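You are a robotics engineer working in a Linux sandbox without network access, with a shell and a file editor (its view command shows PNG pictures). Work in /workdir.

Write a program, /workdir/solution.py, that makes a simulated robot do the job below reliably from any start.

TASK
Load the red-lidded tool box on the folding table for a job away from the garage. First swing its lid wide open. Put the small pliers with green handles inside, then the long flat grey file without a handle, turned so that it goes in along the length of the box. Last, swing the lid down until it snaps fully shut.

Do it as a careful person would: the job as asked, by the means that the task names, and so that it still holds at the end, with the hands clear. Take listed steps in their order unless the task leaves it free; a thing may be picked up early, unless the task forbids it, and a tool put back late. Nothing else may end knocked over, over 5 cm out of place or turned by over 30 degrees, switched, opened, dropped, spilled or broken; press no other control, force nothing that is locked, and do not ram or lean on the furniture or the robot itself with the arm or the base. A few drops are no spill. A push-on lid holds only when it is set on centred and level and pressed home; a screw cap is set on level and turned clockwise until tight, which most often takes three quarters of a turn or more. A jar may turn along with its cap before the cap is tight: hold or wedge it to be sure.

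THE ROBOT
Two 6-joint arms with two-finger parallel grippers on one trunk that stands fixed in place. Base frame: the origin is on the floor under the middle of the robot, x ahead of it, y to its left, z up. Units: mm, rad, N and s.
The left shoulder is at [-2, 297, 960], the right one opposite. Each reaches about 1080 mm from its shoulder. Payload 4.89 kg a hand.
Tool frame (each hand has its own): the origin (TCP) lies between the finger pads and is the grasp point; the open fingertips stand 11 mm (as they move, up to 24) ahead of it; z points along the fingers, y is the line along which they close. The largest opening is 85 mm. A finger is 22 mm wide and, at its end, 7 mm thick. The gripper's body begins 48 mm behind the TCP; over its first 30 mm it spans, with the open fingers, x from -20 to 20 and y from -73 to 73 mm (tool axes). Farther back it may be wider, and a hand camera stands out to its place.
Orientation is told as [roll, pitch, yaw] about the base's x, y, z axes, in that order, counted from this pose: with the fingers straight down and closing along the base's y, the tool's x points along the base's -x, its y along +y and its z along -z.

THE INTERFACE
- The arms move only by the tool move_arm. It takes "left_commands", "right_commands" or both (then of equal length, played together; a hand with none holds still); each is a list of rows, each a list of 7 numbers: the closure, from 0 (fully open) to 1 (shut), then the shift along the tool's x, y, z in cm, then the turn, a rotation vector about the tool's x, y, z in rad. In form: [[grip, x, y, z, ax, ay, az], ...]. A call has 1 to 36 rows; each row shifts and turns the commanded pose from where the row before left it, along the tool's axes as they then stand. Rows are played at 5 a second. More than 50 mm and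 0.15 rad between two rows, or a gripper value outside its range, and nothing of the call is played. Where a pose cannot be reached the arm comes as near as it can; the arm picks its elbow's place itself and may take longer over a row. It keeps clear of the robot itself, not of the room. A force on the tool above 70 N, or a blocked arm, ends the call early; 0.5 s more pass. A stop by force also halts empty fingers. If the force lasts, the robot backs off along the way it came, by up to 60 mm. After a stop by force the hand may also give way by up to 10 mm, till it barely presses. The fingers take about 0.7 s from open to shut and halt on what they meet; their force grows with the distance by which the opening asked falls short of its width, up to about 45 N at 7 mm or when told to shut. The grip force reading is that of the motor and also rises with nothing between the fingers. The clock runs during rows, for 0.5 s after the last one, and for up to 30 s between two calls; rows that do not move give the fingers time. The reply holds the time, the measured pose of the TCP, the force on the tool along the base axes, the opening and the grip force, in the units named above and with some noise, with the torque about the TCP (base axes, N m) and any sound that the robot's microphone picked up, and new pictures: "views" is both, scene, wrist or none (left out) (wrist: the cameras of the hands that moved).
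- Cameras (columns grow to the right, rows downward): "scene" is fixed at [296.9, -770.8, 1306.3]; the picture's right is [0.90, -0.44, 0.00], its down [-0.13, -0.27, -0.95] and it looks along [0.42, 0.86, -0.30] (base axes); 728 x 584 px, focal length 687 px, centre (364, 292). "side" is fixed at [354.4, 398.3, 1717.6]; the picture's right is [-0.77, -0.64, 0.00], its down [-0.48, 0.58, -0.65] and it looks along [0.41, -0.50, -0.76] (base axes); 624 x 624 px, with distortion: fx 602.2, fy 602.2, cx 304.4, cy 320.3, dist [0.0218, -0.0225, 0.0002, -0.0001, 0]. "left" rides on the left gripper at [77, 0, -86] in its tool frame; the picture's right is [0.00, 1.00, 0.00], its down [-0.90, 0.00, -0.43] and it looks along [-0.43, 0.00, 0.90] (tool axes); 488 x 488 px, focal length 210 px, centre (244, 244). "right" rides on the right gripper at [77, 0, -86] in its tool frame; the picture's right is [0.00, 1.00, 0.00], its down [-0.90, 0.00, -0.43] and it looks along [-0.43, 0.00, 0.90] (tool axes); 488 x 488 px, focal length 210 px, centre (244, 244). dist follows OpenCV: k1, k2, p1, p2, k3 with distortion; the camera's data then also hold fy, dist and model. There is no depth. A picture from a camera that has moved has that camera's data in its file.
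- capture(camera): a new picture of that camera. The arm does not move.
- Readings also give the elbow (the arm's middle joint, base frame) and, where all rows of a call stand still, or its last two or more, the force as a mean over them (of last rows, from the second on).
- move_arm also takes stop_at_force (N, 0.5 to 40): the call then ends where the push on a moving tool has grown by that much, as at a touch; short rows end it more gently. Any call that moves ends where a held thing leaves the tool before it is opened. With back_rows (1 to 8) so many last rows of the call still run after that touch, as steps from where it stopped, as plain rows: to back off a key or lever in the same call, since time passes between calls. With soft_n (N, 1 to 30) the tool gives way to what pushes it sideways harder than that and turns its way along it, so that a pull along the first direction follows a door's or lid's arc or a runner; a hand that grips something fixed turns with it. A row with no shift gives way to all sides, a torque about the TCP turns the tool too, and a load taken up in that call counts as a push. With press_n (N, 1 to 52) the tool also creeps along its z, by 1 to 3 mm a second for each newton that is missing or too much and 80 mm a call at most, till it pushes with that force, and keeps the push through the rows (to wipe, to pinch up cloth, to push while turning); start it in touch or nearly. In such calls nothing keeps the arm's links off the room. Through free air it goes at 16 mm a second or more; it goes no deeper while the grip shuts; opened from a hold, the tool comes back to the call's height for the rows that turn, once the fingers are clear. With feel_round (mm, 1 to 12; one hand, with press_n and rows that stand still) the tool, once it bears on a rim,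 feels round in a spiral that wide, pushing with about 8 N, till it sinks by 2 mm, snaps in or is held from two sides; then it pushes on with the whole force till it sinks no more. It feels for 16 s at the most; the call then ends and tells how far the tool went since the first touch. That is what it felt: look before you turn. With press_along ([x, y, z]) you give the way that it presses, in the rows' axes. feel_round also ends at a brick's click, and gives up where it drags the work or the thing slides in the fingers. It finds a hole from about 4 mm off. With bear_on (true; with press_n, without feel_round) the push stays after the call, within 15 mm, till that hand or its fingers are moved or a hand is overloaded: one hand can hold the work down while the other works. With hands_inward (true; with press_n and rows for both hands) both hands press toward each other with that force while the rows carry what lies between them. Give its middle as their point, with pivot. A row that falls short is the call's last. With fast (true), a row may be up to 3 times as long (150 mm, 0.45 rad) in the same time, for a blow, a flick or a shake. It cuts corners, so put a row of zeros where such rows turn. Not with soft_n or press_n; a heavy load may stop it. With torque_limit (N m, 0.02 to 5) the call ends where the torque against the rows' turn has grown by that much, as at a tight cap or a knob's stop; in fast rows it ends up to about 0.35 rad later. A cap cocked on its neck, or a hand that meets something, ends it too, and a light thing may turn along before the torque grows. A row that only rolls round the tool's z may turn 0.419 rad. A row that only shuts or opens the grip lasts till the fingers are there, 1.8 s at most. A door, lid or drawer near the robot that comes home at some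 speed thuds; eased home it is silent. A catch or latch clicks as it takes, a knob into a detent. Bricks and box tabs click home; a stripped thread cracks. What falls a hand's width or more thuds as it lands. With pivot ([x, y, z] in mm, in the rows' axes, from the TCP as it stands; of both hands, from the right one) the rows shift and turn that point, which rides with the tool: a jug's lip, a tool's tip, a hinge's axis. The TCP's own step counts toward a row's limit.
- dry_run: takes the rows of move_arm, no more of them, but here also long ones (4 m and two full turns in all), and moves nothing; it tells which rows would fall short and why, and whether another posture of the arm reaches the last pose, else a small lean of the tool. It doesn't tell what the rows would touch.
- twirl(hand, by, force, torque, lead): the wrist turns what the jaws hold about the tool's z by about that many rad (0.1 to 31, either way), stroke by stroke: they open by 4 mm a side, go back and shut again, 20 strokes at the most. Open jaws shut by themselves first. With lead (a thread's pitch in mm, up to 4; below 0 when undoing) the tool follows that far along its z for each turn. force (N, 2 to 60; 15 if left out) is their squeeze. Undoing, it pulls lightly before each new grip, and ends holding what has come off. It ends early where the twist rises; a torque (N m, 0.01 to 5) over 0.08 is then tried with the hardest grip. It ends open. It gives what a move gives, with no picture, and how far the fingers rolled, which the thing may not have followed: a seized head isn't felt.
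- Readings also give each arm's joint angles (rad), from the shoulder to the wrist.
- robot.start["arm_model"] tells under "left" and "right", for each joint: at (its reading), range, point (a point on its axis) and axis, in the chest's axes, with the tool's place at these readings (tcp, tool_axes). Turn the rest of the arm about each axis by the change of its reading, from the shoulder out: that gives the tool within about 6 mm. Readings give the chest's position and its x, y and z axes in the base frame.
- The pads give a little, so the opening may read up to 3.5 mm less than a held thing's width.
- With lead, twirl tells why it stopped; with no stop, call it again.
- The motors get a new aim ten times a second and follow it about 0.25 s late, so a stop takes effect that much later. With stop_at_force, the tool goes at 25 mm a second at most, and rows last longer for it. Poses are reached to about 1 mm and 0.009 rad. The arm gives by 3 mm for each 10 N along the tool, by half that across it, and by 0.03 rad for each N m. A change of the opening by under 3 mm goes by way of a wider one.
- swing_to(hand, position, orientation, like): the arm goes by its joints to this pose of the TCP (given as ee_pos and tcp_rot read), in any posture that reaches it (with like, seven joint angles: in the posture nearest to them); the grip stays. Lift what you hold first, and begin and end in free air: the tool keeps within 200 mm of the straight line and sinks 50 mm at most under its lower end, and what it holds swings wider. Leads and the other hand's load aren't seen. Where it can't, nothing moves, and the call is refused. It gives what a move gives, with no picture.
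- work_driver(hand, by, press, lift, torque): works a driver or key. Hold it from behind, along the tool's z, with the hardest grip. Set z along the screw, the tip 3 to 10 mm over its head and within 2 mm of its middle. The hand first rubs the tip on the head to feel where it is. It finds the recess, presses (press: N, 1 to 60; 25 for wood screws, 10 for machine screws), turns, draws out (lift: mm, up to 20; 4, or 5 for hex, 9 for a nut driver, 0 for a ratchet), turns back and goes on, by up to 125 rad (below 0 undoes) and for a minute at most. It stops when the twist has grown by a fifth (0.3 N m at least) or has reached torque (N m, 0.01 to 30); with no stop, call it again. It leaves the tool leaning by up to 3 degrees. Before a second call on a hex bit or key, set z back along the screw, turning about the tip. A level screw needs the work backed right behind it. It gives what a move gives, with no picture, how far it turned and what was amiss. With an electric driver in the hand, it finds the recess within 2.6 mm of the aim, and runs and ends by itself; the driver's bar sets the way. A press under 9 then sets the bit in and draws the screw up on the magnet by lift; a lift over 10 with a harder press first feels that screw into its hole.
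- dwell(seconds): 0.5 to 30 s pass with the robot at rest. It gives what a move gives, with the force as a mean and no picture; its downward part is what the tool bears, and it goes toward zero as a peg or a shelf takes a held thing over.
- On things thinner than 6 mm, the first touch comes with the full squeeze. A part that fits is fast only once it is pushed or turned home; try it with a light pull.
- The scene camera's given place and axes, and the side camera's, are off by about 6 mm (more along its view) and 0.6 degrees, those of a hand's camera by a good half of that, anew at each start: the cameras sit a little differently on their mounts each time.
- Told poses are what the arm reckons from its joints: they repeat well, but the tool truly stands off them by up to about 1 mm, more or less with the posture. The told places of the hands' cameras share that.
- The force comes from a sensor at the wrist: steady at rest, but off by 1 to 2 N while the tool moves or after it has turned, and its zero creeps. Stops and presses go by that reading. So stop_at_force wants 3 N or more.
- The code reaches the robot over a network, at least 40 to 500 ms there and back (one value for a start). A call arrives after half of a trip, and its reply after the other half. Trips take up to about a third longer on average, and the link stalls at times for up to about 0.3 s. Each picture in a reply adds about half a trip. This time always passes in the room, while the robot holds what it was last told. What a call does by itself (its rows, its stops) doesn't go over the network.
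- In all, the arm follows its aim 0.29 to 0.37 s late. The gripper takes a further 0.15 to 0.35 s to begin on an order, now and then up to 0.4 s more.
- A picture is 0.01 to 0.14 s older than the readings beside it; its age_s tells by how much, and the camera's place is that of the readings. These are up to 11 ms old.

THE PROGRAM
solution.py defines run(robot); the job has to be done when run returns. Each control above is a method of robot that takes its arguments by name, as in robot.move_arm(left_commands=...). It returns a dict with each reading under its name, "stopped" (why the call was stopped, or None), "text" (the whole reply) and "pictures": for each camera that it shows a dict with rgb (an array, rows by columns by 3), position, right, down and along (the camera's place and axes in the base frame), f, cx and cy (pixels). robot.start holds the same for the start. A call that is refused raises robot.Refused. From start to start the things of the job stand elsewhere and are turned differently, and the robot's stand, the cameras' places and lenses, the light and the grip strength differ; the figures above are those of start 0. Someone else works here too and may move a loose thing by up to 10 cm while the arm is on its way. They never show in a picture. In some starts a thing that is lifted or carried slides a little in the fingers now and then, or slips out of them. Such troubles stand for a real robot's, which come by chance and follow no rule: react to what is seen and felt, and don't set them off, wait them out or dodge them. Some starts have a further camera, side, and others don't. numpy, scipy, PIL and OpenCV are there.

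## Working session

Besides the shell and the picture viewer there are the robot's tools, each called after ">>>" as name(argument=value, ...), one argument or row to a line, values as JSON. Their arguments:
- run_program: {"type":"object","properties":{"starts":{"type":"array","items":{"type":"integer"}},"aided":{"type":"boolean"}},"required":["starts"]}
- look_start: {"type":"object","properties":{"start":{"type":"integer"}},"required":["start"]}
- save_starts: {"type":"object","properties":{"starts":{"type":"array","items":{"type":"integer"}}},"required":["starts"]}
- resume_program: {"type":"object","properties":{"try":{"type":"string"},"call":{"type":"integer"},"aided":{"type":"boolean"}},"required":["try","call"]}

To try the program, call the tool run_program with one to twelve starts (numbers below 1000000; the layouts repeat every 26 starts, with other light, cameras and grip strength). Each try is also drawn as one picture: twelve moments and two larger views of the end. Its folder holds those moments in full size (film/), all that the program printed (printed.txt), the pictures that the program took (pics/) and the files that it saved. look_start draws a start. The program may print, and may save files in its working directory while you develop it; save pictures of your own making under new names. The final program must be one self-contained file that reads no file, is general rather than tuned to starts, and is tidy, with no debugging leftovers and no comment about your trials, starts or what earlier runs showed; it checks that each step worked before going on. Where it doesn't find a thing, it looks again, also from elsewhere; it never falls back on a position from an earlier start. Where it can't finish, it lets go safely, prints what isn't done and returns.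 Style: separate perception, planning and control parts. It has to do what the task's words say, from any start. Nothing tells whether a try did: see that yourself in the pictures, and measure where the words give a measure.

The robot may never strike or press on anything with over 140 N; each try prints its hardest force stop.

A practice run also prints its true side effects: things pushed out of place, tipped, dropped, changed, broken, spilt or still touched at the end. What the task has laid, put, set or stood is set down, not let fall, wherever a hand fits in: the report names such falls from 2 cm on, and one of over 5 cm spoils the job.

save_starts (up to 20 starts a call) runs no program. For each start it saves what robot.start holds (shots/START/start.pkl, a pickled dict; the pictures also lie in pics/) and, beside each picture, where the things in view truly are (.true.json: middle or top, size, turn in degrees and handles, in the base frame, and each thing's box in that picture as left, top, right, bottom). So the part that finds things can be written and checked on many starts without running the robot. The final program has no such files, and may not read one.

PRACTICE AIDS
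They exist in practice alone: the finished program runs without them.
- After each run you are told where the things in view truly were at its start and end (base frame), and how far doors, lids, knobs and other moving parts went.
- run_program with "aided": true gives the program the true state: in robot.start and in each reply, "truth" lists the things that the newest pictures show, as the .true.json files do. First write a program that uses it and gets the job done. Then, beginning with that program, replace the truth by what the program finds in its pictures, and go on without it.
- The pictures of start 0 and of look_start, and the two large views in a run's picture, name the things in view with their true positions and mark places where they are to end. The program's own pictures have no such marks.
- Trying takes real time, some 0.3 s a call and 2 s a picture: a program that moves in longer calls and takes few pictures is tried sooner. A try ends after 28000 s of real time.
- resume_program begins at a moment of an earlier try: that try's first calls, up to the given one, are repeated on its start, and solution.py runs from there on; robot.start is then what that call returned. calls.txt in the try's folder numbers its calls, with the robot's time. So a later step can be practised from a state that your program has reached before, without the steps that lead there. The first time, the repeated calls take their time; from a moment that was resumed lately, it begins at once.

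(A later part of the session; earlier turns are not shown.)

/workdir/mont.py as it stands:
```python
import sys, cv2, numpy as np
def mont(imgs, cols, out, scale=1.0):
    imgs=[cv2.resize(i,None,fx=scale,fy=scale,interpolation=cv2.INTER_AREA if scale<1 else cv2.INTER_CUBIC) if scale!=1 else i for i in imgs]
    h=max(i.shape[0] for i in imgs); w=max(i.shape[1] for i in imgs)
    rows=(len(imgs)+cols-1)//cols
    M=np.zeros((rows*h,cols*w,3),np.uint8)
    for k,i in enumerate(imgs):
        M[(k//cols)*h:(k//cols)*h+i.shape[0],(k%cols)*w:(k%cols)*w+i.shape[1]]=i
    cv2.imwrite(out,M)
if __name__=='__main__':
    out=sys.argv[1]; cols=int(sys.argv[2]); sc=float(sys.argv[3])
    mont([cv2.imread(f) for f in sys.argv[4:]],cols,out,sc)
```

View /workdir/v/a.png

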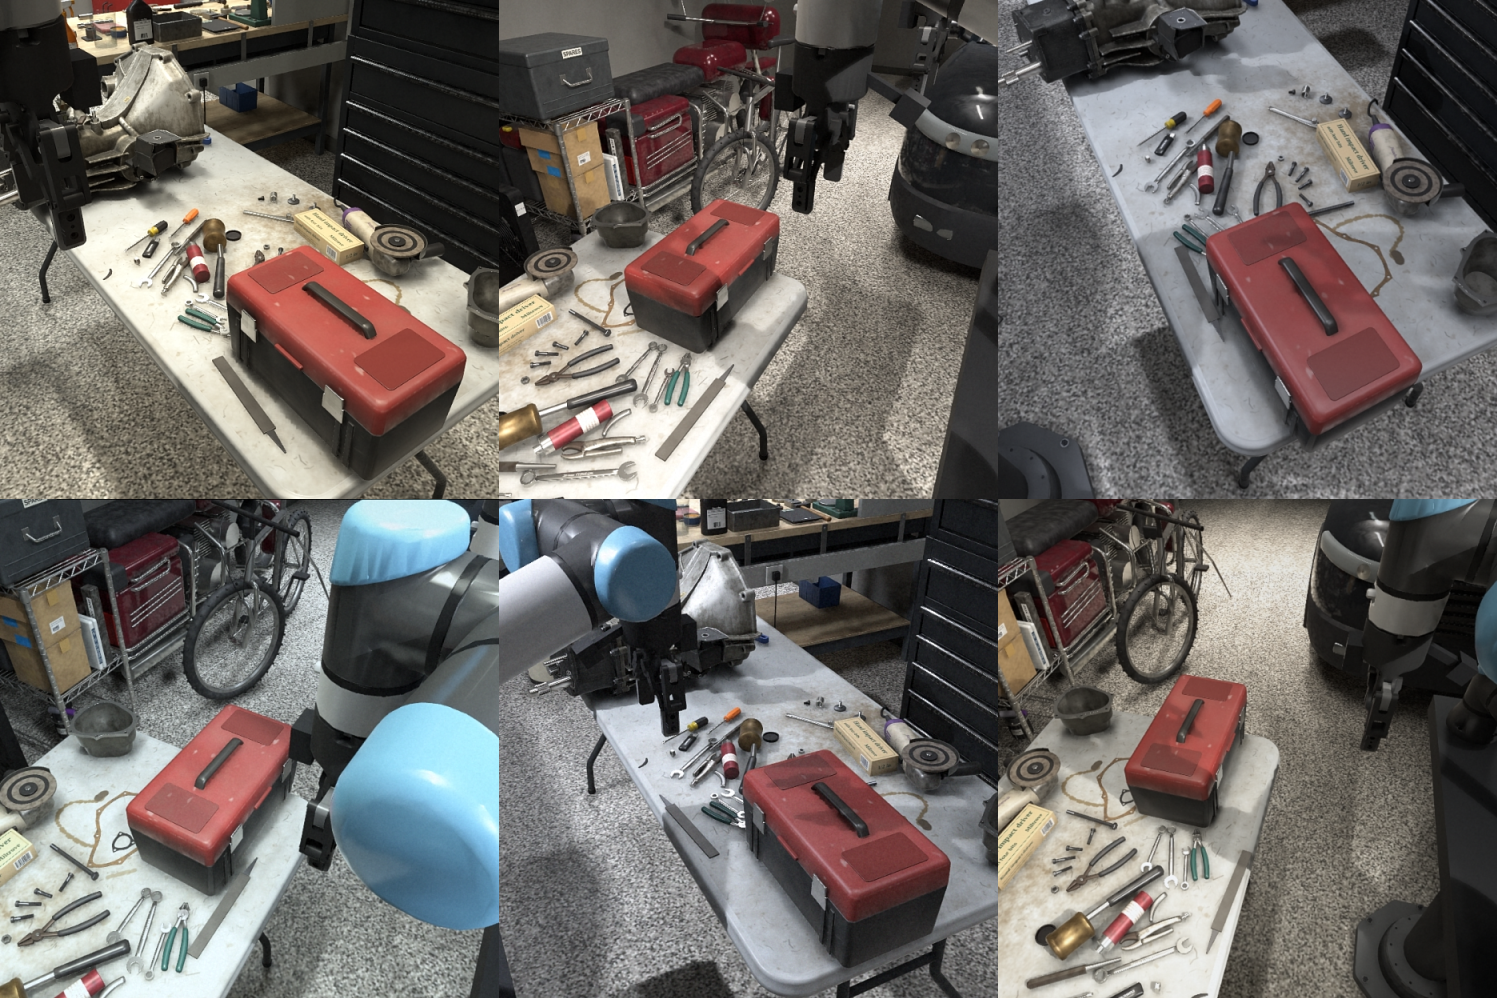

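View /workdir/v/b.png

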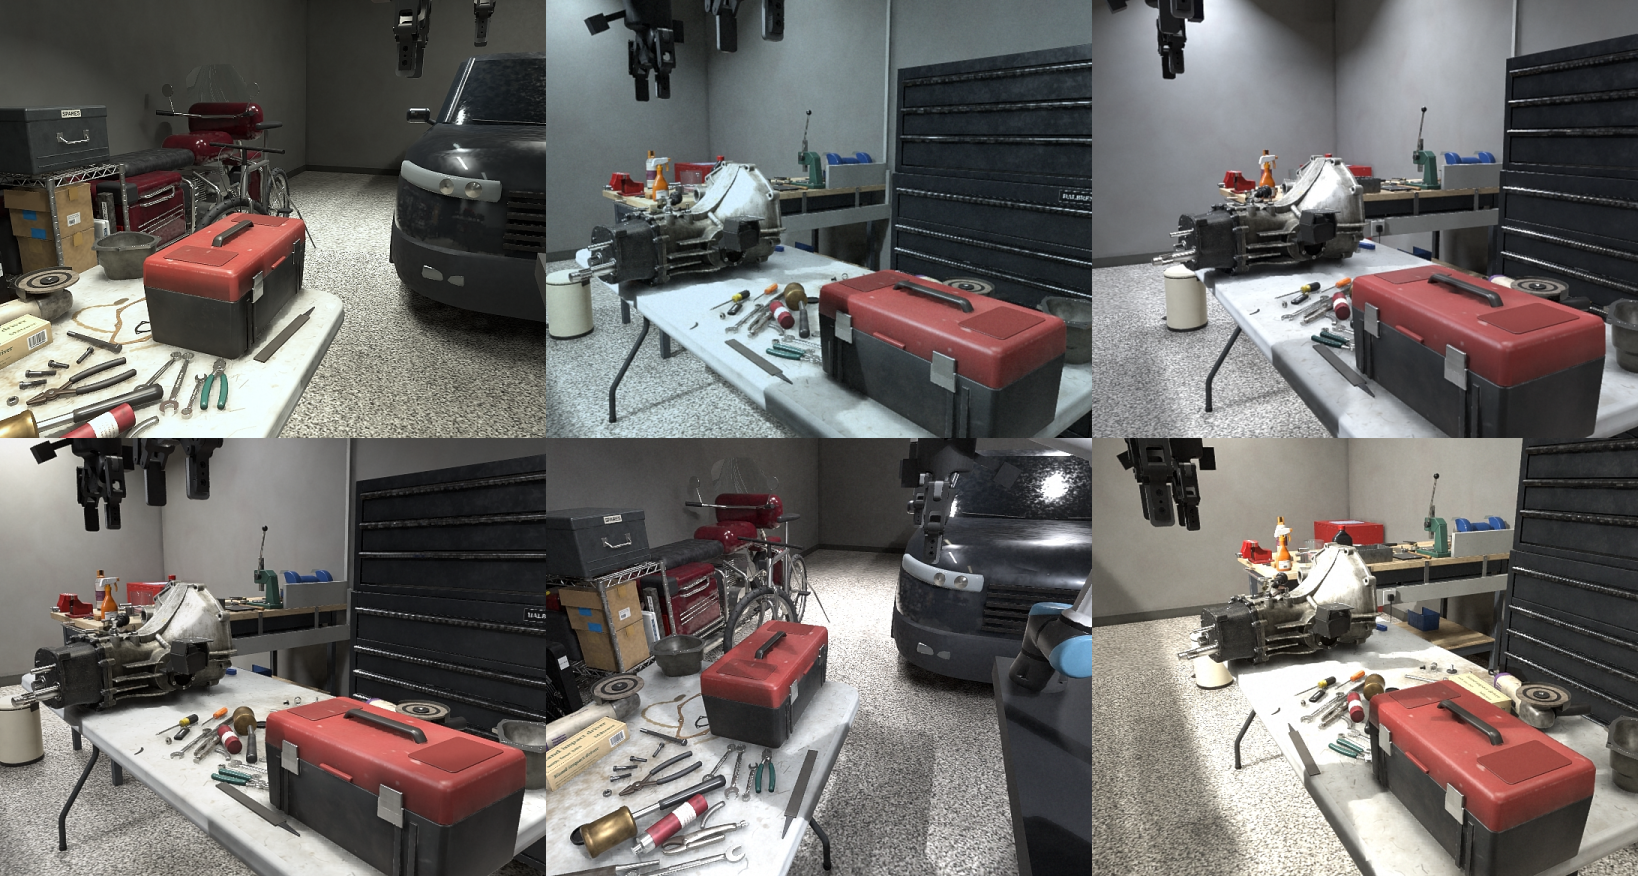

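```bash
cd /workdir && python3 -c "
import pickle, numpy as np
from scipy.spatial.transform import Rotation as Ro
for i in range(26):
    s=pickle.load(open(f'shots/{i}/start.pkl','rb'))
    o=[]
    for n,p in s['pictures'].items():
        t=f\"{n} {p['rgb'].shape[:2]} f{p['f']} c({p['cx']},{p['cy']}) {p.get('model','')}\"
        if n in('left','right'):
            R=Ro.from_euler('xyz',s[n+'_tcp_rot']).as_matrix()@np.diag([-1,1,-1])
            t+=str(np.round(R.T@(p['position']-np.array(s[n+'_ee_pos'])))) +str(np.round(R.T@p['along'],2))+str(p.get('dist',''))
        if n in ('left','scene'): o.append(t)
    print(i,' | '.join(o))
"
cat > lib0.py <<'E'
import json, time
import numpy as np
import cv2
from scipy.spatial.transform import Rotation as Ro
R0=np.diag([-1.,1.,-1.])
def rot(axis,deg):
    return Ro.from_rotvec(np.radians(deg)*np.array({'x':[1,0,0],'y':[0,1,0],'z':[0,0,1]}[axis],float)).as_matrix()
def ori(yaw=0,pitch=0,roll=0,spin=0):
    # pitch>0: fingers lean forward
    return rot('z',yaw)@rot('y',-pitch)@rot('x',roll)@rot('z',spin)@R0
class Arm:
    def __init__(s,robot,side,st):
        s.r=robot; s.side=side; s.st=st; s.grip=0.0
    @property
    def last(s): return s.st['last']
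    @property
    def pos(s): return np.array(s.last[s.side+'_ee_pos'],float)
    @property
    def R(s): return Ro.from_euler('xyz',s.last[s.side+'_tcp_rot']).as_matrix()@R0
    def get(s,k): return s.last[s.side+'_'+k]
    def rows(s,way,step=40,turn=0.13,grip=None):
        p,R=s.pos,s.R; out=[]
        g=s.grip if grip is None else grip
        for q,Q in way:
            q=np.array(q,float)
            if Q is None: Q=R
            w=Ro.from_matrix(R.T@Q).as_rotvec()
            n=max(1,int(np.ceil(max(np.linalg.norm(q-p)/step,np.linalg.norm(w)/turn))))
            d=(q-p)/n; dR=Ro.from_rotvec(w/n).as_matrix()
            for i in range(n):
                out.append([g]+list(R.T@d/10)+list(w/n)); R=R@dR
            p=q
        return [[float(v) for v in r] for r in out]
    def play(s,rows,tag='',**kw):
        for i in range(0,len(rows),36):
            r=s.r.move_arm(**{s.side+'_commands':rows[i:i+36]},**kw)
            s.st['last']=r; s.grip=rows[i:i+36][-1][0]
            s.log(tag)
            if r['stopped']: break
        return r
    def log(s,tag=''):
        r=s.last
        extra=[l for l in r['text'].split('\n') if not l.startswith(('left_','right_','chest','clock'))]
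        print(f"{tag} t={r['clock']} {s.side} p={s.get('ee_pos')} r={s.get('tcp_rot')} F={s.get('force')} T={s.get('torque')} o={s.get('opening')} g={s.get('grasp_force')} st={r['stopped']} {extra}")
    def go(s,p,R=None,grip=None,step=40,turn=0.13,tag='',settle=0,**kw):
        rows=s.rows([(p,R)],step,turn,grip)
        rows+= [[rows[-1][0],0,0,0,0,0,0]]*settle
        return s.play(rows,tag,**kw)
    def path(s,way,grip=None,step=40,turn=0.13,tag='',**kw):
        return s.play(s.rows(way,step,turn,grip),tag,**kw)
    def setgrip(s,g,n=2,**kw):
        return s.play([[g,0,0,0,0,0,0]]*n,'grip',**kw)
def truth(r,name):
    t=r['truth']
    if isinstance(t,dict): t=t['things']
    for x in t:
        if x['name']==name: return x
E
cat > e1.py <<'E'
def run(robot):
    st={'last':robot.start}
    L=Arm(robot,'left',st); R=Arm(robot,'right',st)
    print(robot.start['truth'])
    lid=truth(robot.start,'tool box lid'); h=np.array(lid['handles'][0])
    R.go(h+[-20,0,250],ori(0,0),views='wrist',tag='over')
    print(st['last']['text']); print(st['last'].keys())
    R.go(h+[-80,0,100],ori(0,30),views='wrist',tag='front')
    R.go(h+[-60,0,30],ori(0,60),views='both',tag='front2')
    print(R.get('joint angles'))
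    R.go(h+[-40,0,0],ori(0,70),views='wrist',tag='front3')
    print(R.get('joint angles'))
    robot.capture(camera='side')
    R.go(h+[-60,0,30],ori(0,60),tag='front2')
    R.go(h+[-120,-100,300],ori(0,0),tag='back')
    p=np.array(truth(robot.start,'small pliers')['centre'])
    L.go(p+[-50,40,300],ori(0,0),views='wrist')
    L.go(p+[-20,40,130],ori(0,0),views='wrist')
    L.go(p+[0,20,70],ori(0,0,0,-67),grip=0.4,views='both')
    robot.capture(camera='side')
E
cat lib0.py e1.py > solution.py
```

```text
0 scene (584, 728) f687.1 c(364.0,292.0)  | left (488, 488) f209.8 c(244.0,244.0) [ 77.   0. -87.][-0.43  0.    0.9 ]
1 scene (584, 728) f627.5 c(364.0,292.0)  | left (488, 488) f209.8 c(244.0,244.0) [ 77.   0. -87.][-0.43 -0.    0.9 ]
2 scene (584, 728) f642.9 c(364.0,292.0)  | left (488, 488) f209.8 c(244.0,244.0) [ 77.  -0. -87.][-0.43 -0.    0.9 ]
3 scene (584, 728) f600.6 c(364.0,292.0)  | left (488, 488) f209.8 c(244.0,244.0) [ 77.   0. -87.][-0.43  0.    0.9 ]
4 scene (584, 728) f706.8 c(364.0,292.0)  | left (488, 488) f209.8 c(244.0,244.0) [ 77.   0. -87.][-0.43  0.    0.9 ]
5 scene (584, 728) f618.2 c(364.0,292.0)  | left (488, 488) f209.8 c(244.0,244.0) [ 77.   0. -87.][-0.43 -0.    0.9 ]
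6 scene (584, 728) f802.3 c(364.0,292.0)  | left (488, 488) f209.8 c(244.0,244.0) [ 77.   0. -87.][-0.43  0.    0.9 ]
7 scene (584, 728) f667.7 c(364.0,292.0)  | left (488, 488) f209.8 c(244.0,244.0) [ 77.  -0. -87.][-0.43  0.    0.9 ]
8 scene (584, 728) f635.3 c(364.0,292.0)  | left (488, 488) f209.8 c(244.0,244.0) [ 77.   0. -87.][-0.43 -0.    0.9 ]
9 scene (584, 728) f578.1 c(364.0,292.0)  | left (488, 488) f209.8 c(244.0,244.0) [ 77.   0. -87.][-0.43  0.    0.9 ]
10 scene (584, 728) f656.8 c(364.0,292.0)  | left (488, 488) f209.8 c(244.0,244.0) [ 77.  -0. -87.][-0.43  0.    0.9 ]
11 scene (584, 728) f613.1 c(364.0,292.0)  | left (488, 488) f209.8 c(244.0,244.0) [ 77.   0. -87.][-0.43 -0.    0.9 ]
12 scene (584, 728) f680.4 c(364.0,292.0)  | left (488, 488) f209.8 c(244.0,244.0) [ 77.  -0. -87.][-0.43  0.    0.9 ]
13 scene (584, 728) f551.0 c(364.0,292.0)  | left (488, 488) f209.8 c(244.0,244.0) [ 77.  -0. -87.][-0.43  0.    0.9 ]
14 scene (584, 728) f521.4 c(364.0,292.0)  | left (488, 488) f209.8 c(244.0,244.0) [ 75.   0. -84.][-0.43  0.    0.9 ]
15 scene (584, 728) f708.4 c(364.0,292.0)  | left (488, 488) f209.8 c(244.0,244.0) [ 77.   0. -87.][-0.43 -0.    0.9 ]
16 scene (584, 728) f645.3 c(364.0,292.0)  | left (488, 488) f209.8 c(244.0,244.0) [ 77.   0. -87.][-0.43  0.    0.9 ]
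17 scene (584, 728) f627.7 c(364.0,292.0)  | left (488, 488) f209.8 c(244.0,244.0) [ 77.   0. -87.][-0.43 -0.    0.9 ]
18 scene (584, 728) f683.8 c(364.0,292.0)  | left (488, 488) f209.8 c(244.0,244.0) [ 77.  -0. -87.][-0.43  0.    0.9 ]
19 scene (584, 728) f665.0 c(364.0,292.0)  | left (488, 488) f209.8 c(244.0,244.0) [ 77.   0. -86.][-0.43  0.    0.9 ]
20 scene (584, 728) f663.5 c(364.0,292.0)  | left (488, 488) f209.8 c(244.0,244.0) [ 77.   0. -87.][-0.43 -0.    0.9 ]
21 scene (584, 728) f546.3 c(364.0,292.0)  | left (488, 488) f209.8 c(244.0,244.0) [ 77.   0. -87.][-0.43  0.    0.9 ]
22 scene (584, 728) f802.3 c(364.0,292.0)  | left (488, 488) f209.8 c(244.0,244.0) [ 77.  -0. -87.][-0.43  0.    0.9 ]
23 scene (584, 728) f702.9 c(364.0,292.0)  | left (488, 488) f209.8 c(244.0,244.0) [ 77.   0. -87.][-0.43  0.    0.9 ]
24 scene (584, 728) f659.1 c(364.0,292.0)  | left (488, 488) f209.8 c(244.0,244.0) [ 77.   0. -87.][-0.43 -0.    0.9 ]
25 scene (584, 728) f644.1 c(364.0,292.0)  | left (488, 488) f209.8 c(244.0,244.0) [ 77.  -0. -87.][-0.43 -0.    0.9 ]
```

>>> run_program(
  starts=[0],
  aided=true,
)

```text
start 0: the program ran to its end; ended at 22 s after 11 calls; force stops 0; side effects: none; picture: runs/003_start0/film.png
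truly, at the start (base frame, mm): tool box lid middle [823.0, -102.0, 907.0], turned to -0.0 degrees (shut 0.0, open 105.0); small pliers middle [722.0, 163.0, 746.0], turned 113.0 degrees; tool box middle [825.0, -102.0, 802.0], turned -90.0 degrees; flat file middle [625.0, 55.0, 742.0], turned -95.0 degrees
truly, at the end (base frame, mm): tool box lid middle [823.0, -102.0, 907.0], turned to -0.0 degrees (shut 0.0, open 105.0); small pliers middle [722.0, 163.0, 746.0], turned 113.0 degrees; tool box middle [825.0, -102.0, 802.0], turned -90.0 degrees; flat file middle [625.0, 55.0, 742.0], turned -95.0 degrees; small pliers handle middle [732.0, 179.0, 746.0], turned to 0.0 degrees (shut 0.0, open -28.0); eleven millimetre spanner middle [745.0, 208.0, 744.0], turned -72.0 degrees; fifteen millimetre spanner middle [788.0, 189.0, 745.0], turned 110.0 degrees; thirteen millimetre spanner middle [835.0, 180.0, 744.0], turned 92.0 degrees; shift finger middle [773.0, 314.0, 744.0], turned -93.0 degrees; locking pliers middle [759.0, 360.0, 747.0], turned -137.0 degrees; impact driver middle [823.0, 371.0, 758.0], turned -110.0 degrees; circlip pliers handle middle [916.0, 254.0, 746.0], turned to -0.0 degrees (shut 0.0, open -28.0); locking pliers lever middle [763.0, 386.0, 746.0], turned to -0.0 degrees (shut 0.0, open -25.0); circlip pliers middle [949.0, 253.0, 746.0], turned -120.0 degrees; sixteen millimetre spanner middle [753.0, 424.0, 745.0], turned -145.0 degrees; brass mallet middle [863.0, 346.0, 770.0], turned -121.0 degrees
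truly, parts that move: tool box lid turns from 0 (shut) to 105 (open) degrees: -0 at the start, -0 to -0 on the way, -0 at the end; small pliers handle turns from 0 (shut) to -28 (open) degrees: 0 at the start, 0 to 0 on the way, 0 at the end; circlip pliers handle turns from 0 (shut) to -28 (open) degrees: -0 at the start, -0 to -0 on the way, -0 at the end; locking pliers lever turns from 0 (shut) to -25 (open) degrees: -0 at the start, -0 to -0 on the way, -0 at the end
tcp_rot: [-0.003, 0.004, 0.002]
right_force: [0.2, 0.4, -0.7]
right_torque: [-0.05, 0.01, 0.01]
right_opening: 85.3
right_grasp_force: 0.0
right_joint angles: [0.274, 0.517, 0.0, 0.97, 1.482, 1.573, 0.272]
right_elbow: [260.2, -356.9, 1330.0]
right joints allow a turn about the tool's z of: [2.793, -3.316]
chest position: [-0.1, -0.0, 960.0]
chest axes: [[1.0, 0.0001, 0.0001], [-0.0001, 1.0, 0.0], [-0.0001, 0.0, 1.0]]
dict_keys(['stopped', 'text', 'clock', 'left_ee_pos', 'left_tcp_rot', 'left_force', 'left_torque', 'left_opening', 'left_grasp_force', 'left_joint angles', 'left_elbow', 'right_ee_pos', 'right_tcp_rot', 'right_force', 'right_torque', 'right_opening', 'right_grasp_force', 'right_joint angles', 'right_elbow', "right joints allow a turn about the tool's z of", 'chest position', 'chest axes', 'truth', 'pictures'])
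front t=4.3 right p=[637.7, -101.8, 969.9] r=[0.007, -0.53, -0.003] F=[1.6, 0.9, 0.5] T=[-0.13, 0.24, -0.01] o=85.3 g=0.1 st=None ["right joints allow a turn about the tool's z of: [2.618, -3.316]"]
front2 t=6.1 right p=[656.5, -101.7, 900.0] r=[-0.006, -1.042, 0.002] F=[2.8, 1.8, 1.1] T=[-0.2, 0.35, -0.16] o=85.3 g=0.0 st=None ["right joints allow a turn about the tool's z of: [2.793, -3.142]"]
[0.419, 0.67, 0.0, 2.035, 3.707, 1.934, 0.22]
front3 t=7.7 right p=[677.0, -102.5, 870.1] r=[0.011, -1.227, -0.012] F=[3.1, 1.5, 1.1] T=[-0.16, 0.32, -0.15] o=85.3 g=0.1 st=None ["right joints allow a turn about the tool's z of: [2.793, -3.142]"]
[0.414, 0.878, 0.0, 1.951, 4.025, 1.96, 0.152]
front2 t=9.6 right p=[657.0, -102.0, 900.7] r=[-0.009, -1.047, 0.006] F=[2.9, 1.4, 0.2] T=[-0.17, 0.28, -0.14] o=85.3 g=0.1 st=None ["right joints allow a turn about the tool's z of: [2.793, -3.142]"]
back t=13.1 right p=[598.9, -201.3, 1168.7] r=[-0.002, 0.002, 0.002] F=[0.0, -0.4, 0.6] T=[0.05, 0.01, 0.02] o=85.3 g=0.0 st=None ["right joints allow a turn about the tool's z of: [2.793, -3.142]"]
 t=16.2 left p=[672.6, 203.4, 1046.4] r=[-0.002, 0.002, 0.0] F=[-0.4, -0.7, -0.1] T=[0.1, -0.07, 0.02] o=85.3 g=0.1 st=None ["left joints allow a turn about the tool's z of: [3.142, -2.793]"]
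 t=18.2 left p=[702.3, 203.0, 875.6] r=[0.0, 0.002, 0.0] F=[-0.3, 0.2, -0.1] T=[-0.02, -0.03, 0.01] o=85.3 g=0.1 st=None ["left joints allow a turn about the tool's z of: [3.142, -2.793]"]
 t=21.0 left p=[722.0, 183.2, 816.0] r=[0.002, 0.002, -1.171] F=[2.9, -1.4, 0.1] T=[0.25, 0.51, 0.01] o=51.1 g=0.1 st=None ["left joints allow a turn about the tool's z of: [1.92, -4.014]"]
```

```bash
cd /workdir && ls runs/003_start0 runs/003_start0/pics && cat runs/003_start0/calls.txt | cut -c1-200 && cd runs/003_start0/pics && python3 /workdir/mont.py /workdir/v/a.png 3 1.0 001_right.png 002_right.png 003_right.png 004_right.png 00[89]_left.png 2>&1 | tail -1
```

```text
runs/003_start0:
calls.txt
film
film.png
pics
printed.txt
solution.py

runs/003_start0/pics:
000_left.json
000_left.png
000_right.json
000_right.png
000_scene.json
000_scene.png
000_side.json
000_side.png
001_right.json
001_right.png
002_right.json
002_right.png
003_right.json
003_right.png
003_scene.json
003_scene.png
004_right.json
004_right.png
005_side.json
005_side.png
009_left.json
009_left.png
010_left.json
010_left.png
012_left.json
012_left.png
012_scene.json
012_scene.png
013_side.json
013_side.png
1 2.3 s move_arm
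2 4.3 s move_arm
3 6.1 s move_arm
4 7.7 s move_arm
5 8.1 s capture
6 9.6 s move_arm
7 13.1 s move_arm
8 16.2 s move_arm
9 18.2 s move_arm
10 21.0 s move_arm
11 21.5 s capture
```

```bash
cd /workdir/runs/003_start0/pics && python3 /workdir/mont.py /workdir/v/a.png 3 1.0 001_right.png 002_right.png 003_right.png 004_right.png 010_left.png 012_left.png;  python3 /workdir/mont.py /workdir/v/b.png 2 1.0 003_scene.png 005_side.png
```

```text
(no output)
```

View /workdir/v/a.png

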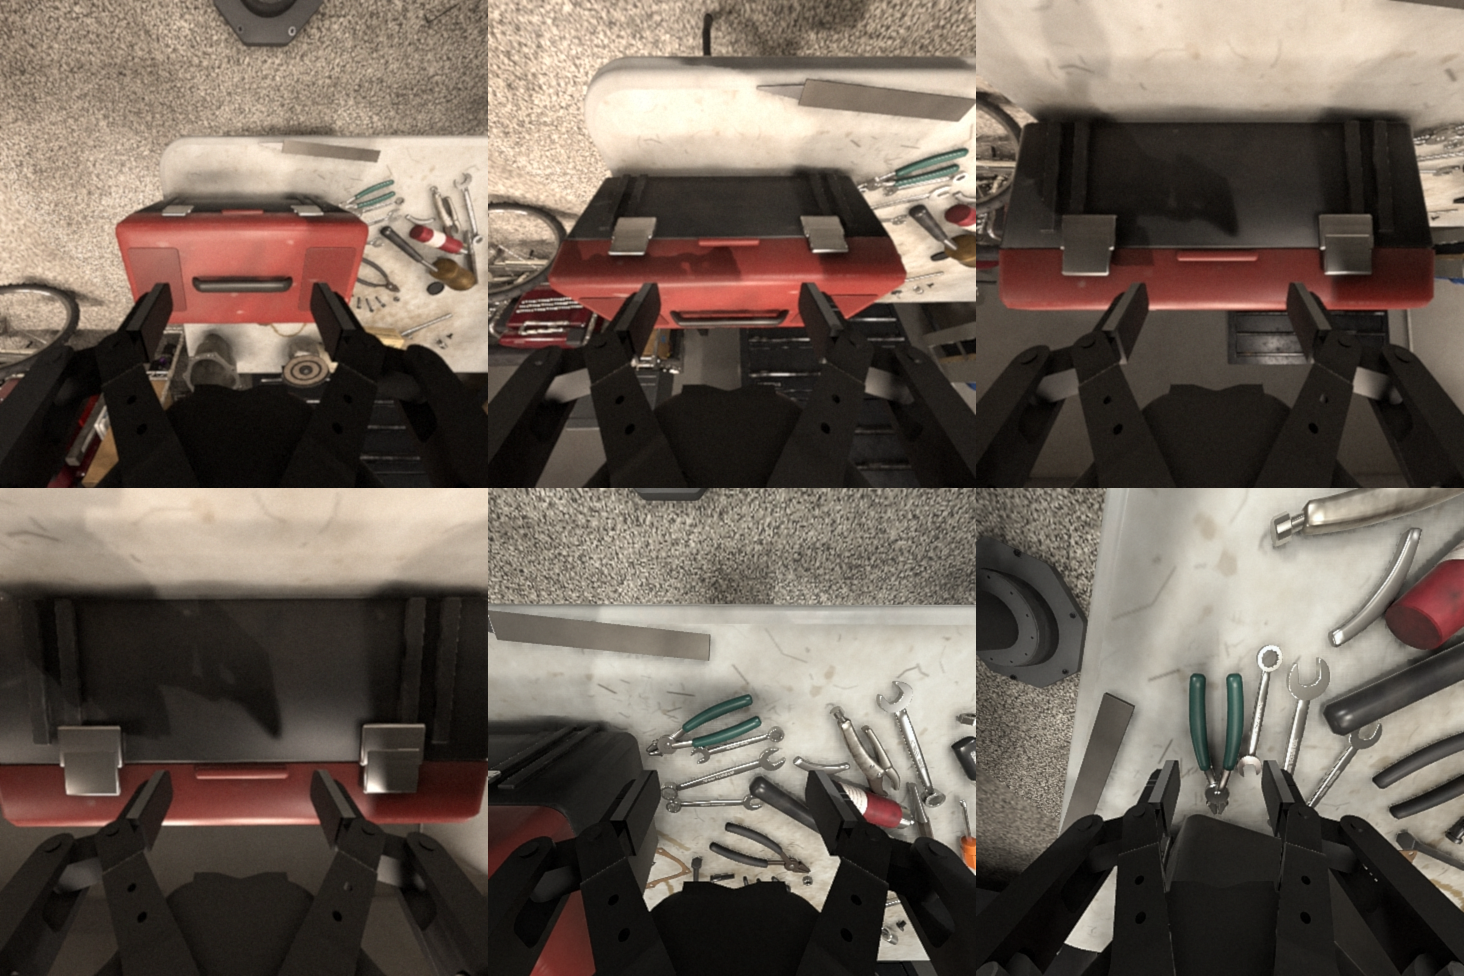

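View /workdir/v/b.png

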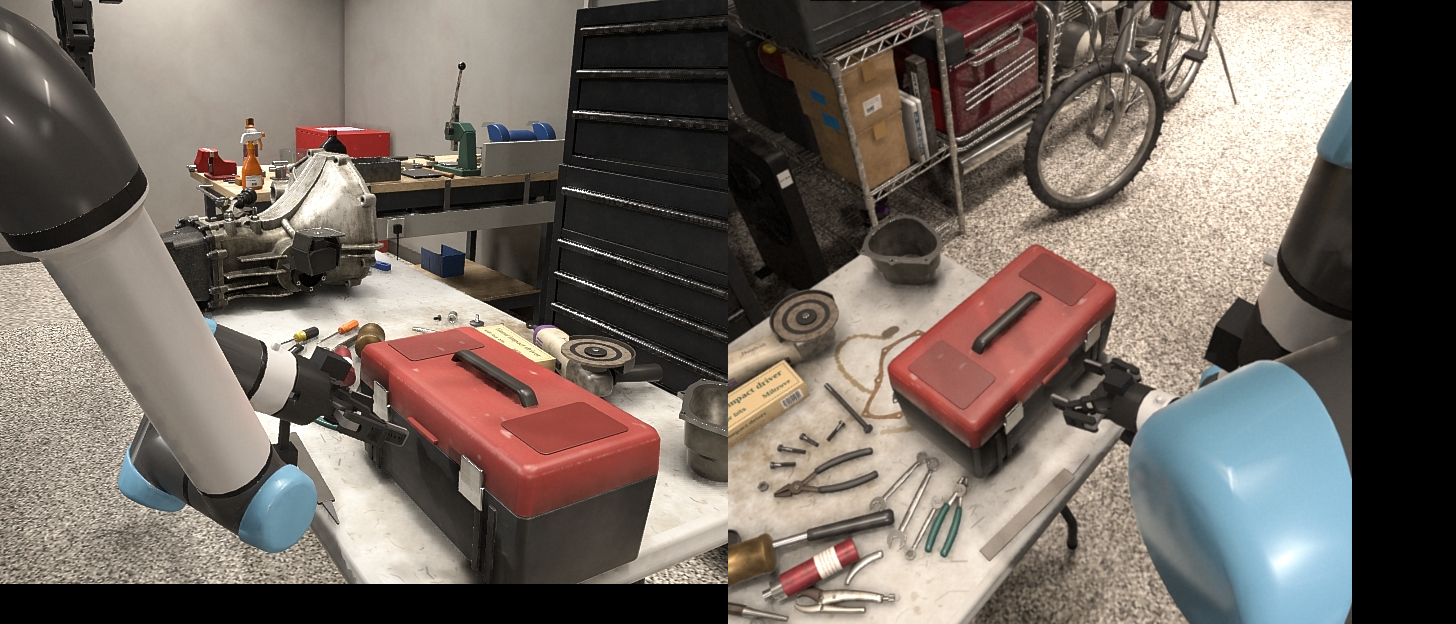

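```bash
cd /workdir && cat > tl.py <<'E'
import json, cv2, numpy as np
from mont import mont
def load(path):
    c=json.load(open(path+'.json'))
    for k in ('position','right','down','along'): c[k]=np.array(c[k],float)
    c['rgb']=cv2.imread(path+'.png')[:,:,::-1].copy()
    return c
def proj(c,P):
    d=np.asarray(P,float)-c['position']
    z=d@c['along']; x=d@c['right']/z; y=d@c['down']/z
    if 'dist' in c:
        k1,k2,p1,p2,k3=c['dist']; r=x*x+y*y; g=1+k1*r+k2*r*r+k3*r**3
        x,y=x*g+2*p1*x*y+p2*(r+2*x*x), y*g+p1*(r+2*y*y)+2*p2*x*y
    return np.stack([c['cx']+c['f']*x, c['cy']+c.get('fy',c['f'])*y],-1)
def ray(c,u,v):
    d=c['along']+(u-c['cx'])/c['f']*c['right']+(v-c['cy'])/c['f']*c['down']
    return d/np.linalg.norm(d)
def plane(c,o,a,b,ra,rb,s=2,grid=20,gain=1):
    # columns along a, rows along b
    A=np.arange(ra[0],ra[1],1/s); B=np.arange(rb[0],rb[1],1/s)
    P=np.array(o,float)+A[None,:,None]*np.array(a,float)+B[:,None,None]*np.array(b,float)
    uv=proj(c,P).astype(np.float32)-0.5
    im=cv2.remap(c['rgb'][:,:,::-1].copy(),uv[...,0],uv[...,1],cv2.INTER_CUBIC)
    if gain!=1: im=(255*(im/255.)**(1/gain)).astype(np.uint8)
    if grid:
        for x in range(int(np.ceil(ra[0]/grid)*grid),int(ra[1]),grid):
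            i=int((x-ra[0])*s); cv2.line(im,(i,0),(i,8),(0,255,255),1); cv2.putText(im,str(x),(i-10,18),0,0.32,(0,255,255),1)
            for y in range(int(np.ceil(rb[0]/grid)*grid),int(rb[1]),grid):
                im[int((y-rb[0])*s),i]=(0,255,255)
        for y in range(int(np.ceil(rb[0]/grid)*grid),int(rb[1]),grid):
            i=int((y-rb[0])*s); cv2.line(im,(0,i),(8,i),(0,255,255),1); cv2.putText(im,str(y),(10,i+3),0,0.32,(0,255,255),1)
    return im
def crop(c,x0,y0,x1,y1,s=4,gain=1):
    im=cv2.resize(c['rgb'][y0:y1,x0:x1,::-1],None,fx=s,fy=s,interpolation=cv2.INTER_CUBIC)
    if gain!=1: im=(255*(im/255.)**(1/gain)).astype(np.uint8)
    return im
E
python3 -c "
from tl import *
d='runs/003_start0/pics/'
a=plane(load(d+'004_right'),[721,-102,0],[0,-1,0],[0,0,-1],(-220,220),(-930,-730),2,gain=1.6)
b=plane(load(d+'003_right'),[721,-102,0],[0,-1,0],[0,0,-1],(-220,220),(-930,-730),2,gain=1.6)
c=plane(load(d+'001_right'),[825,-102,915],[0,-1,0],[-1,0,0],(-220,220),(-130,130),2)
e=crop(load(d+'000_scene'),355,350,575,500,4,1.3)
mont([a,b,c,e],2,'v/a.png')
"
```

```text
(no output)
```

View /workdir/v/a.png

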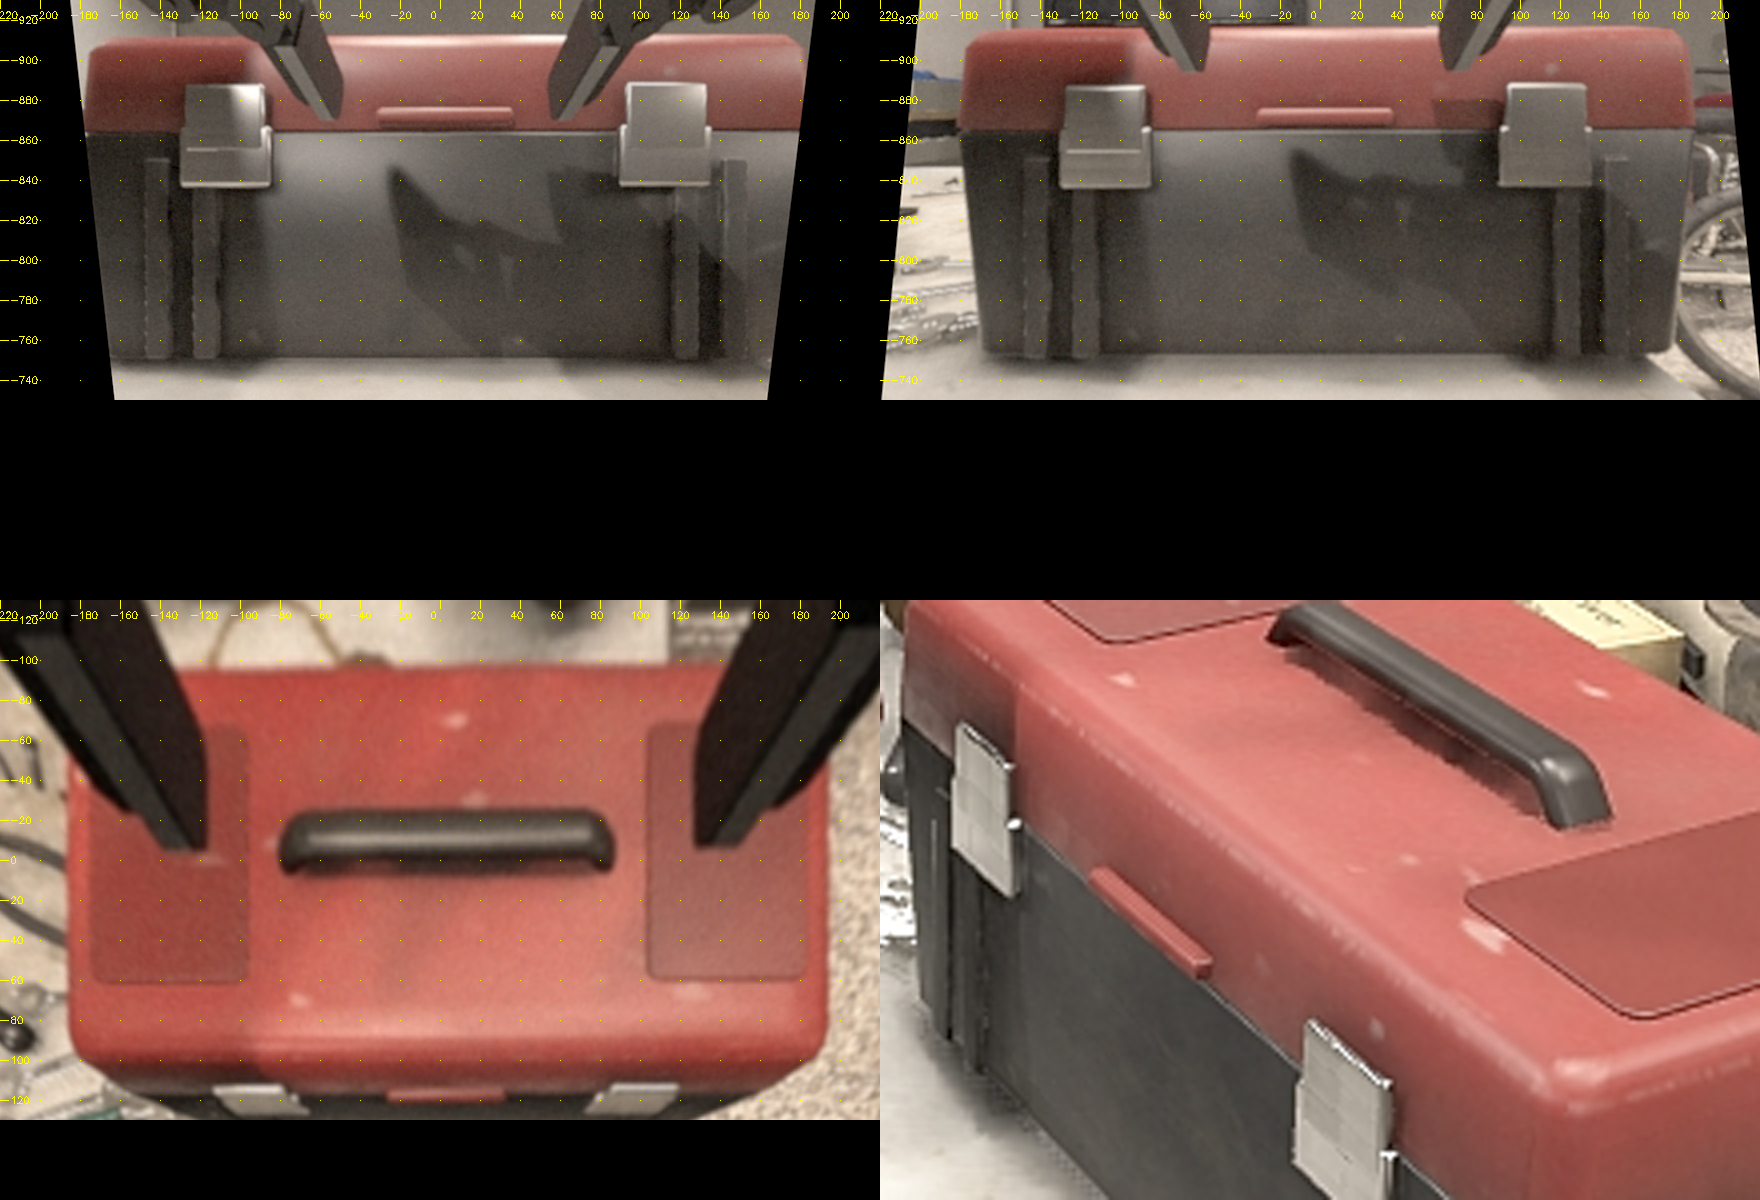

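```bash
cd /workdir && cat > e2.py <<'E'
def run(robot):
    st={'last':robot.start}
    L=Arm(robot,'left',st); R=Arm(robot,'right',st)
    lid=truth(robot.start,'tool box lid'); h=np.array(lid['handles'][0]); pv=np.array(lid['pivot'])
    def T(tag=''):
        r=st['last']
        if r.get('truth'):
            a=truth(r,'tool box lid'); b=truth(r,'tool box')
            print('   TRUTH',a and a['now'], a and a['handles'], b and (b['centre'],b['yaw'],b['tilt']))
    Q=ori(0,70); tip=np.array([-11,0,24.])
    R.go(h+[-120,0,120],ori(0,45),grip=1)
    R.go(h+[-20,0,-15]-Q@tip,Q,views='wrist',settle=3)
    R.go(h+[15,0,-15]-Q@tip,Q,stop_at_force=3,step=2,views='wrist'); T()
    c=R.pos+R.R@tip; print('touch',c)
    c=c+[-2.5,0,0]
    R.go(c-Q@tip,Q,settle=3)
    for dz in (6,8,10,12,14,16,18,20,23,26,30,35):
        R.go(c+[0,0,dz]-Q@tip,Q,settle=2,views='wrist'); print('tip',R.pos+R.R@tip); T()
    R.go(c+[15,0,45]-Q@tip,Q,settle=2,views='both'); T()
    R.go(c+[30,0,80]-Q@tip,Q,settle=2,views='both'); T()
    R.go(c+[30,0,60]-Q@tip,Q,settle=4,views='both'); T()
E
cat lib0.py e2.py > solution.py
```

```text
(no output)
```

>>> run_program(
  starts=[0],
  aided=true,
)

```text
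start 0: the program ran to its end; ended at 35 s after 19 calls; force stops 0; side effects: tool box lid is still touched; picture: runs/004_start0/film.png
truly, at the start (base frame, mm): tool box lid middle [823.0, -102.0, 907.0], turned to -0.0 degrees (shut 0.0, open 105.0); small pliers middle [722.0, 163.0, 746.0], turned 113.0 degrees; tool box middle [825.0, -102.0, 802.0], turned -90.0 degrees; flat file middle [625.0, 55.0, 742.0], turned -95.0 degrees
truly, at the end (base frame, mm): tool box lid middle [859.0, -104.0, 932.0], turned to 13.6 degrees (shut 0.0, open 105.0); small pliers middle [722.0, 163.0, 746.0], turned 113.0 degrees; tool box middle [847.0, -104.0, 802.0], turned -91.0 degrees; flat file middle [625.0, 55.0, 742.0], turned -95.0 degrees; small pliers handle middle [732.0, 179.0, 746.0], turned to 0.0 degrees (shut 0.0, open -28.0); flange gasket middle [966.0, 48.0, 740.0], turned 180.0 degrees; cover gasket middle [1003.0, 11.0, 741.0], turned -180.0 degrees; eleven millimetre spanner middle [745.0, 208.0, 744.0], turned -72.0 degrees; fifteen millimetre spanner middle [788.0, 189.0, 745.0], turned 110.0 degrees; thirteen millimetre spanner middle [835.0, 180.0, 744.0], turned 92.0 degrees; long bolt middle [1025.0, 140.0, 747.0], turned -6.0 degrees; medium case bolt middle [1001.0, 188.0, 745.0], turned 99.0 degrees; circlip pliers handle middle [916.0, 254.0, 746.0], turned to -0.0 degrees (shut 0.0, open -28.0); circlip pliers middle [949.0, 253.0, 746.0], turned -120.0 degrees
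truly, parts that move: tool box lid turns from 0 (shut) to 105 (open) degrees: -0 at the start, -0 to 19.2 on the way, 13.6 at the end; small pliers handle turns from 0 (shut) to -28 (open) degrees: 0 at the start, 0 to 0 on the way, 0 at the end; circlip pliers handle turns from 0 (shut) to -28 (open) degrees: -0 at the start, -0 to -0 on the way, -0 at the end
2.46357151  873.03542874]
   TRUTH 2.3 [[719.0, -102.0, 879.0]] ([826.0, -102.0, 802.0], -90.0, 0)
 t=23.1 right p=[692.1, -102.5, 872.5] r=[0.007, -1.222, -0.005] F=[-0.6, -0.2, -3.0] T=[0.02, 0.03, 0.0] o=0.0 g=35.3 st=None ["right joints allow a turn about the tool's z of: [2.793, -3.142]"]
tip [ 718.41422841 -102.46357151  874.63542874]
   TRUTH 2.7 [[719.0, -102.0, 881.0]] ([826.0, -102.0, 802.0], -90.0, 0)
 t=24.7 right p=[692.5, -102.4, 876.0] r=[0.007, -1.222, -0.005] F=[-0.9, -0.3, -2.8] T=[0.01, 0.0, 0.06] o=0.0 g=35.7 st=None ["right joints allow a turn about the tool's z of: [2.793, -3.142]"]
tip [ 718.81422841 -102.36357151  878.13542874]
   TRUTH 3.7 [[719.0, -102.0, 884.0]] ([826.0, -102.0, 802.0], -90.0, 0)
 t=26.3 right p=[692.5, -102.5, 878.4] r=[-0.016, -1.217, 0.016] F=[-0.6, -0.1, -2.9] T=[0.01, 0.01, -0.02] o=0.0 g=34.9 st=None ["right joints allow a turn about the tool's z of: [2.793, -3.142]"]
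tip [ 718.8245098  -102.46280467  880.4046946 ]
   TRUTH 4.3 [[719.0, -102.0, 886.0]] ([826.0, -102.0, 802.0], -90.0, 0)
 t=27.9 right p=[691.7, -102.2, 882.9] r=[-0.003, -1.227, 0.003] F=[-0.7, -1.5, -2.1] T=[0.04, 0.13, 0.12] o=0.0 g=35.0 st=None ["right joints allow a turn about the tool's z of: [2.793, -3.142]"]
tip [ 718.00326087 -102.1930902   885.1668083 ]
   TRUTH 5.4 [[720.0, -102.0, 891.0]] ([826.0, -102.0, 802.0], -90.0, 0)
 t=29.5 right p=[691.3, -102.8, 888.1] r=[0.007, -1.216, -0.005] F=[-1.1, -0.6, -3.0] T=[0.04, -0.01, 0.1] o=0.0 g=34.7 st=None ["right joints allow a turn about the tool's z of: [2.793, -3.142]"]
tip [ 717.62656711 -102.7636332   890.07750895]
   TRUTH 6.6 [[720.0, -102.0, 895.0]] ([826.0, -102.0, 802.0], -90.0, 0)
 t=31.1 right p=[706.9, -102.6, 898.8] r=[-0.004, -1.223, 0.003] F=[-5.9, -0.8, -1.6] T=[0.03, 0.01, 0.11] o=0.0 g=34.6 st=None ["right joints allow a turn about the tool's z of: [2.793, -3.142]"]
   TRUTH 9.9 [[731.0, -102.0, 908.0]] ([834.0, -103.0, 802.0], -90.0, 0)
 t=32.9 right p=[721.6, -102.1, 932.7] r=[-0.004, -1.223, 0.003] F=[-4.0, 0.5, -0.9] T=[0.01, 0.05, -0.01] o=0.0 g=35.1 st=None ["right joints allow a turn about the tool's z of: [2.793, -3.142]"]
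   TRUTH 19.2 [[747.0, -102.0, 941.0]] ([840.0, -103.0, 802.0], -91.0, 0)
 t=35.1 right p=[722.4, -102.9, 912.2] r=[-0.004, -1.223, 0.002] F=[-4.5, -0.6, -1.4] T=[0.03, 0.01, 0.06] o=0.0 g=35.0 st=None ["right joints allow a turn about the tool's z of: [2.793, -3.142]"]
   TRUTH 13.6 [[747.0, -103.0, 921.0]] ([847.0, -104.0, 802.0], -91.0, 0)
```

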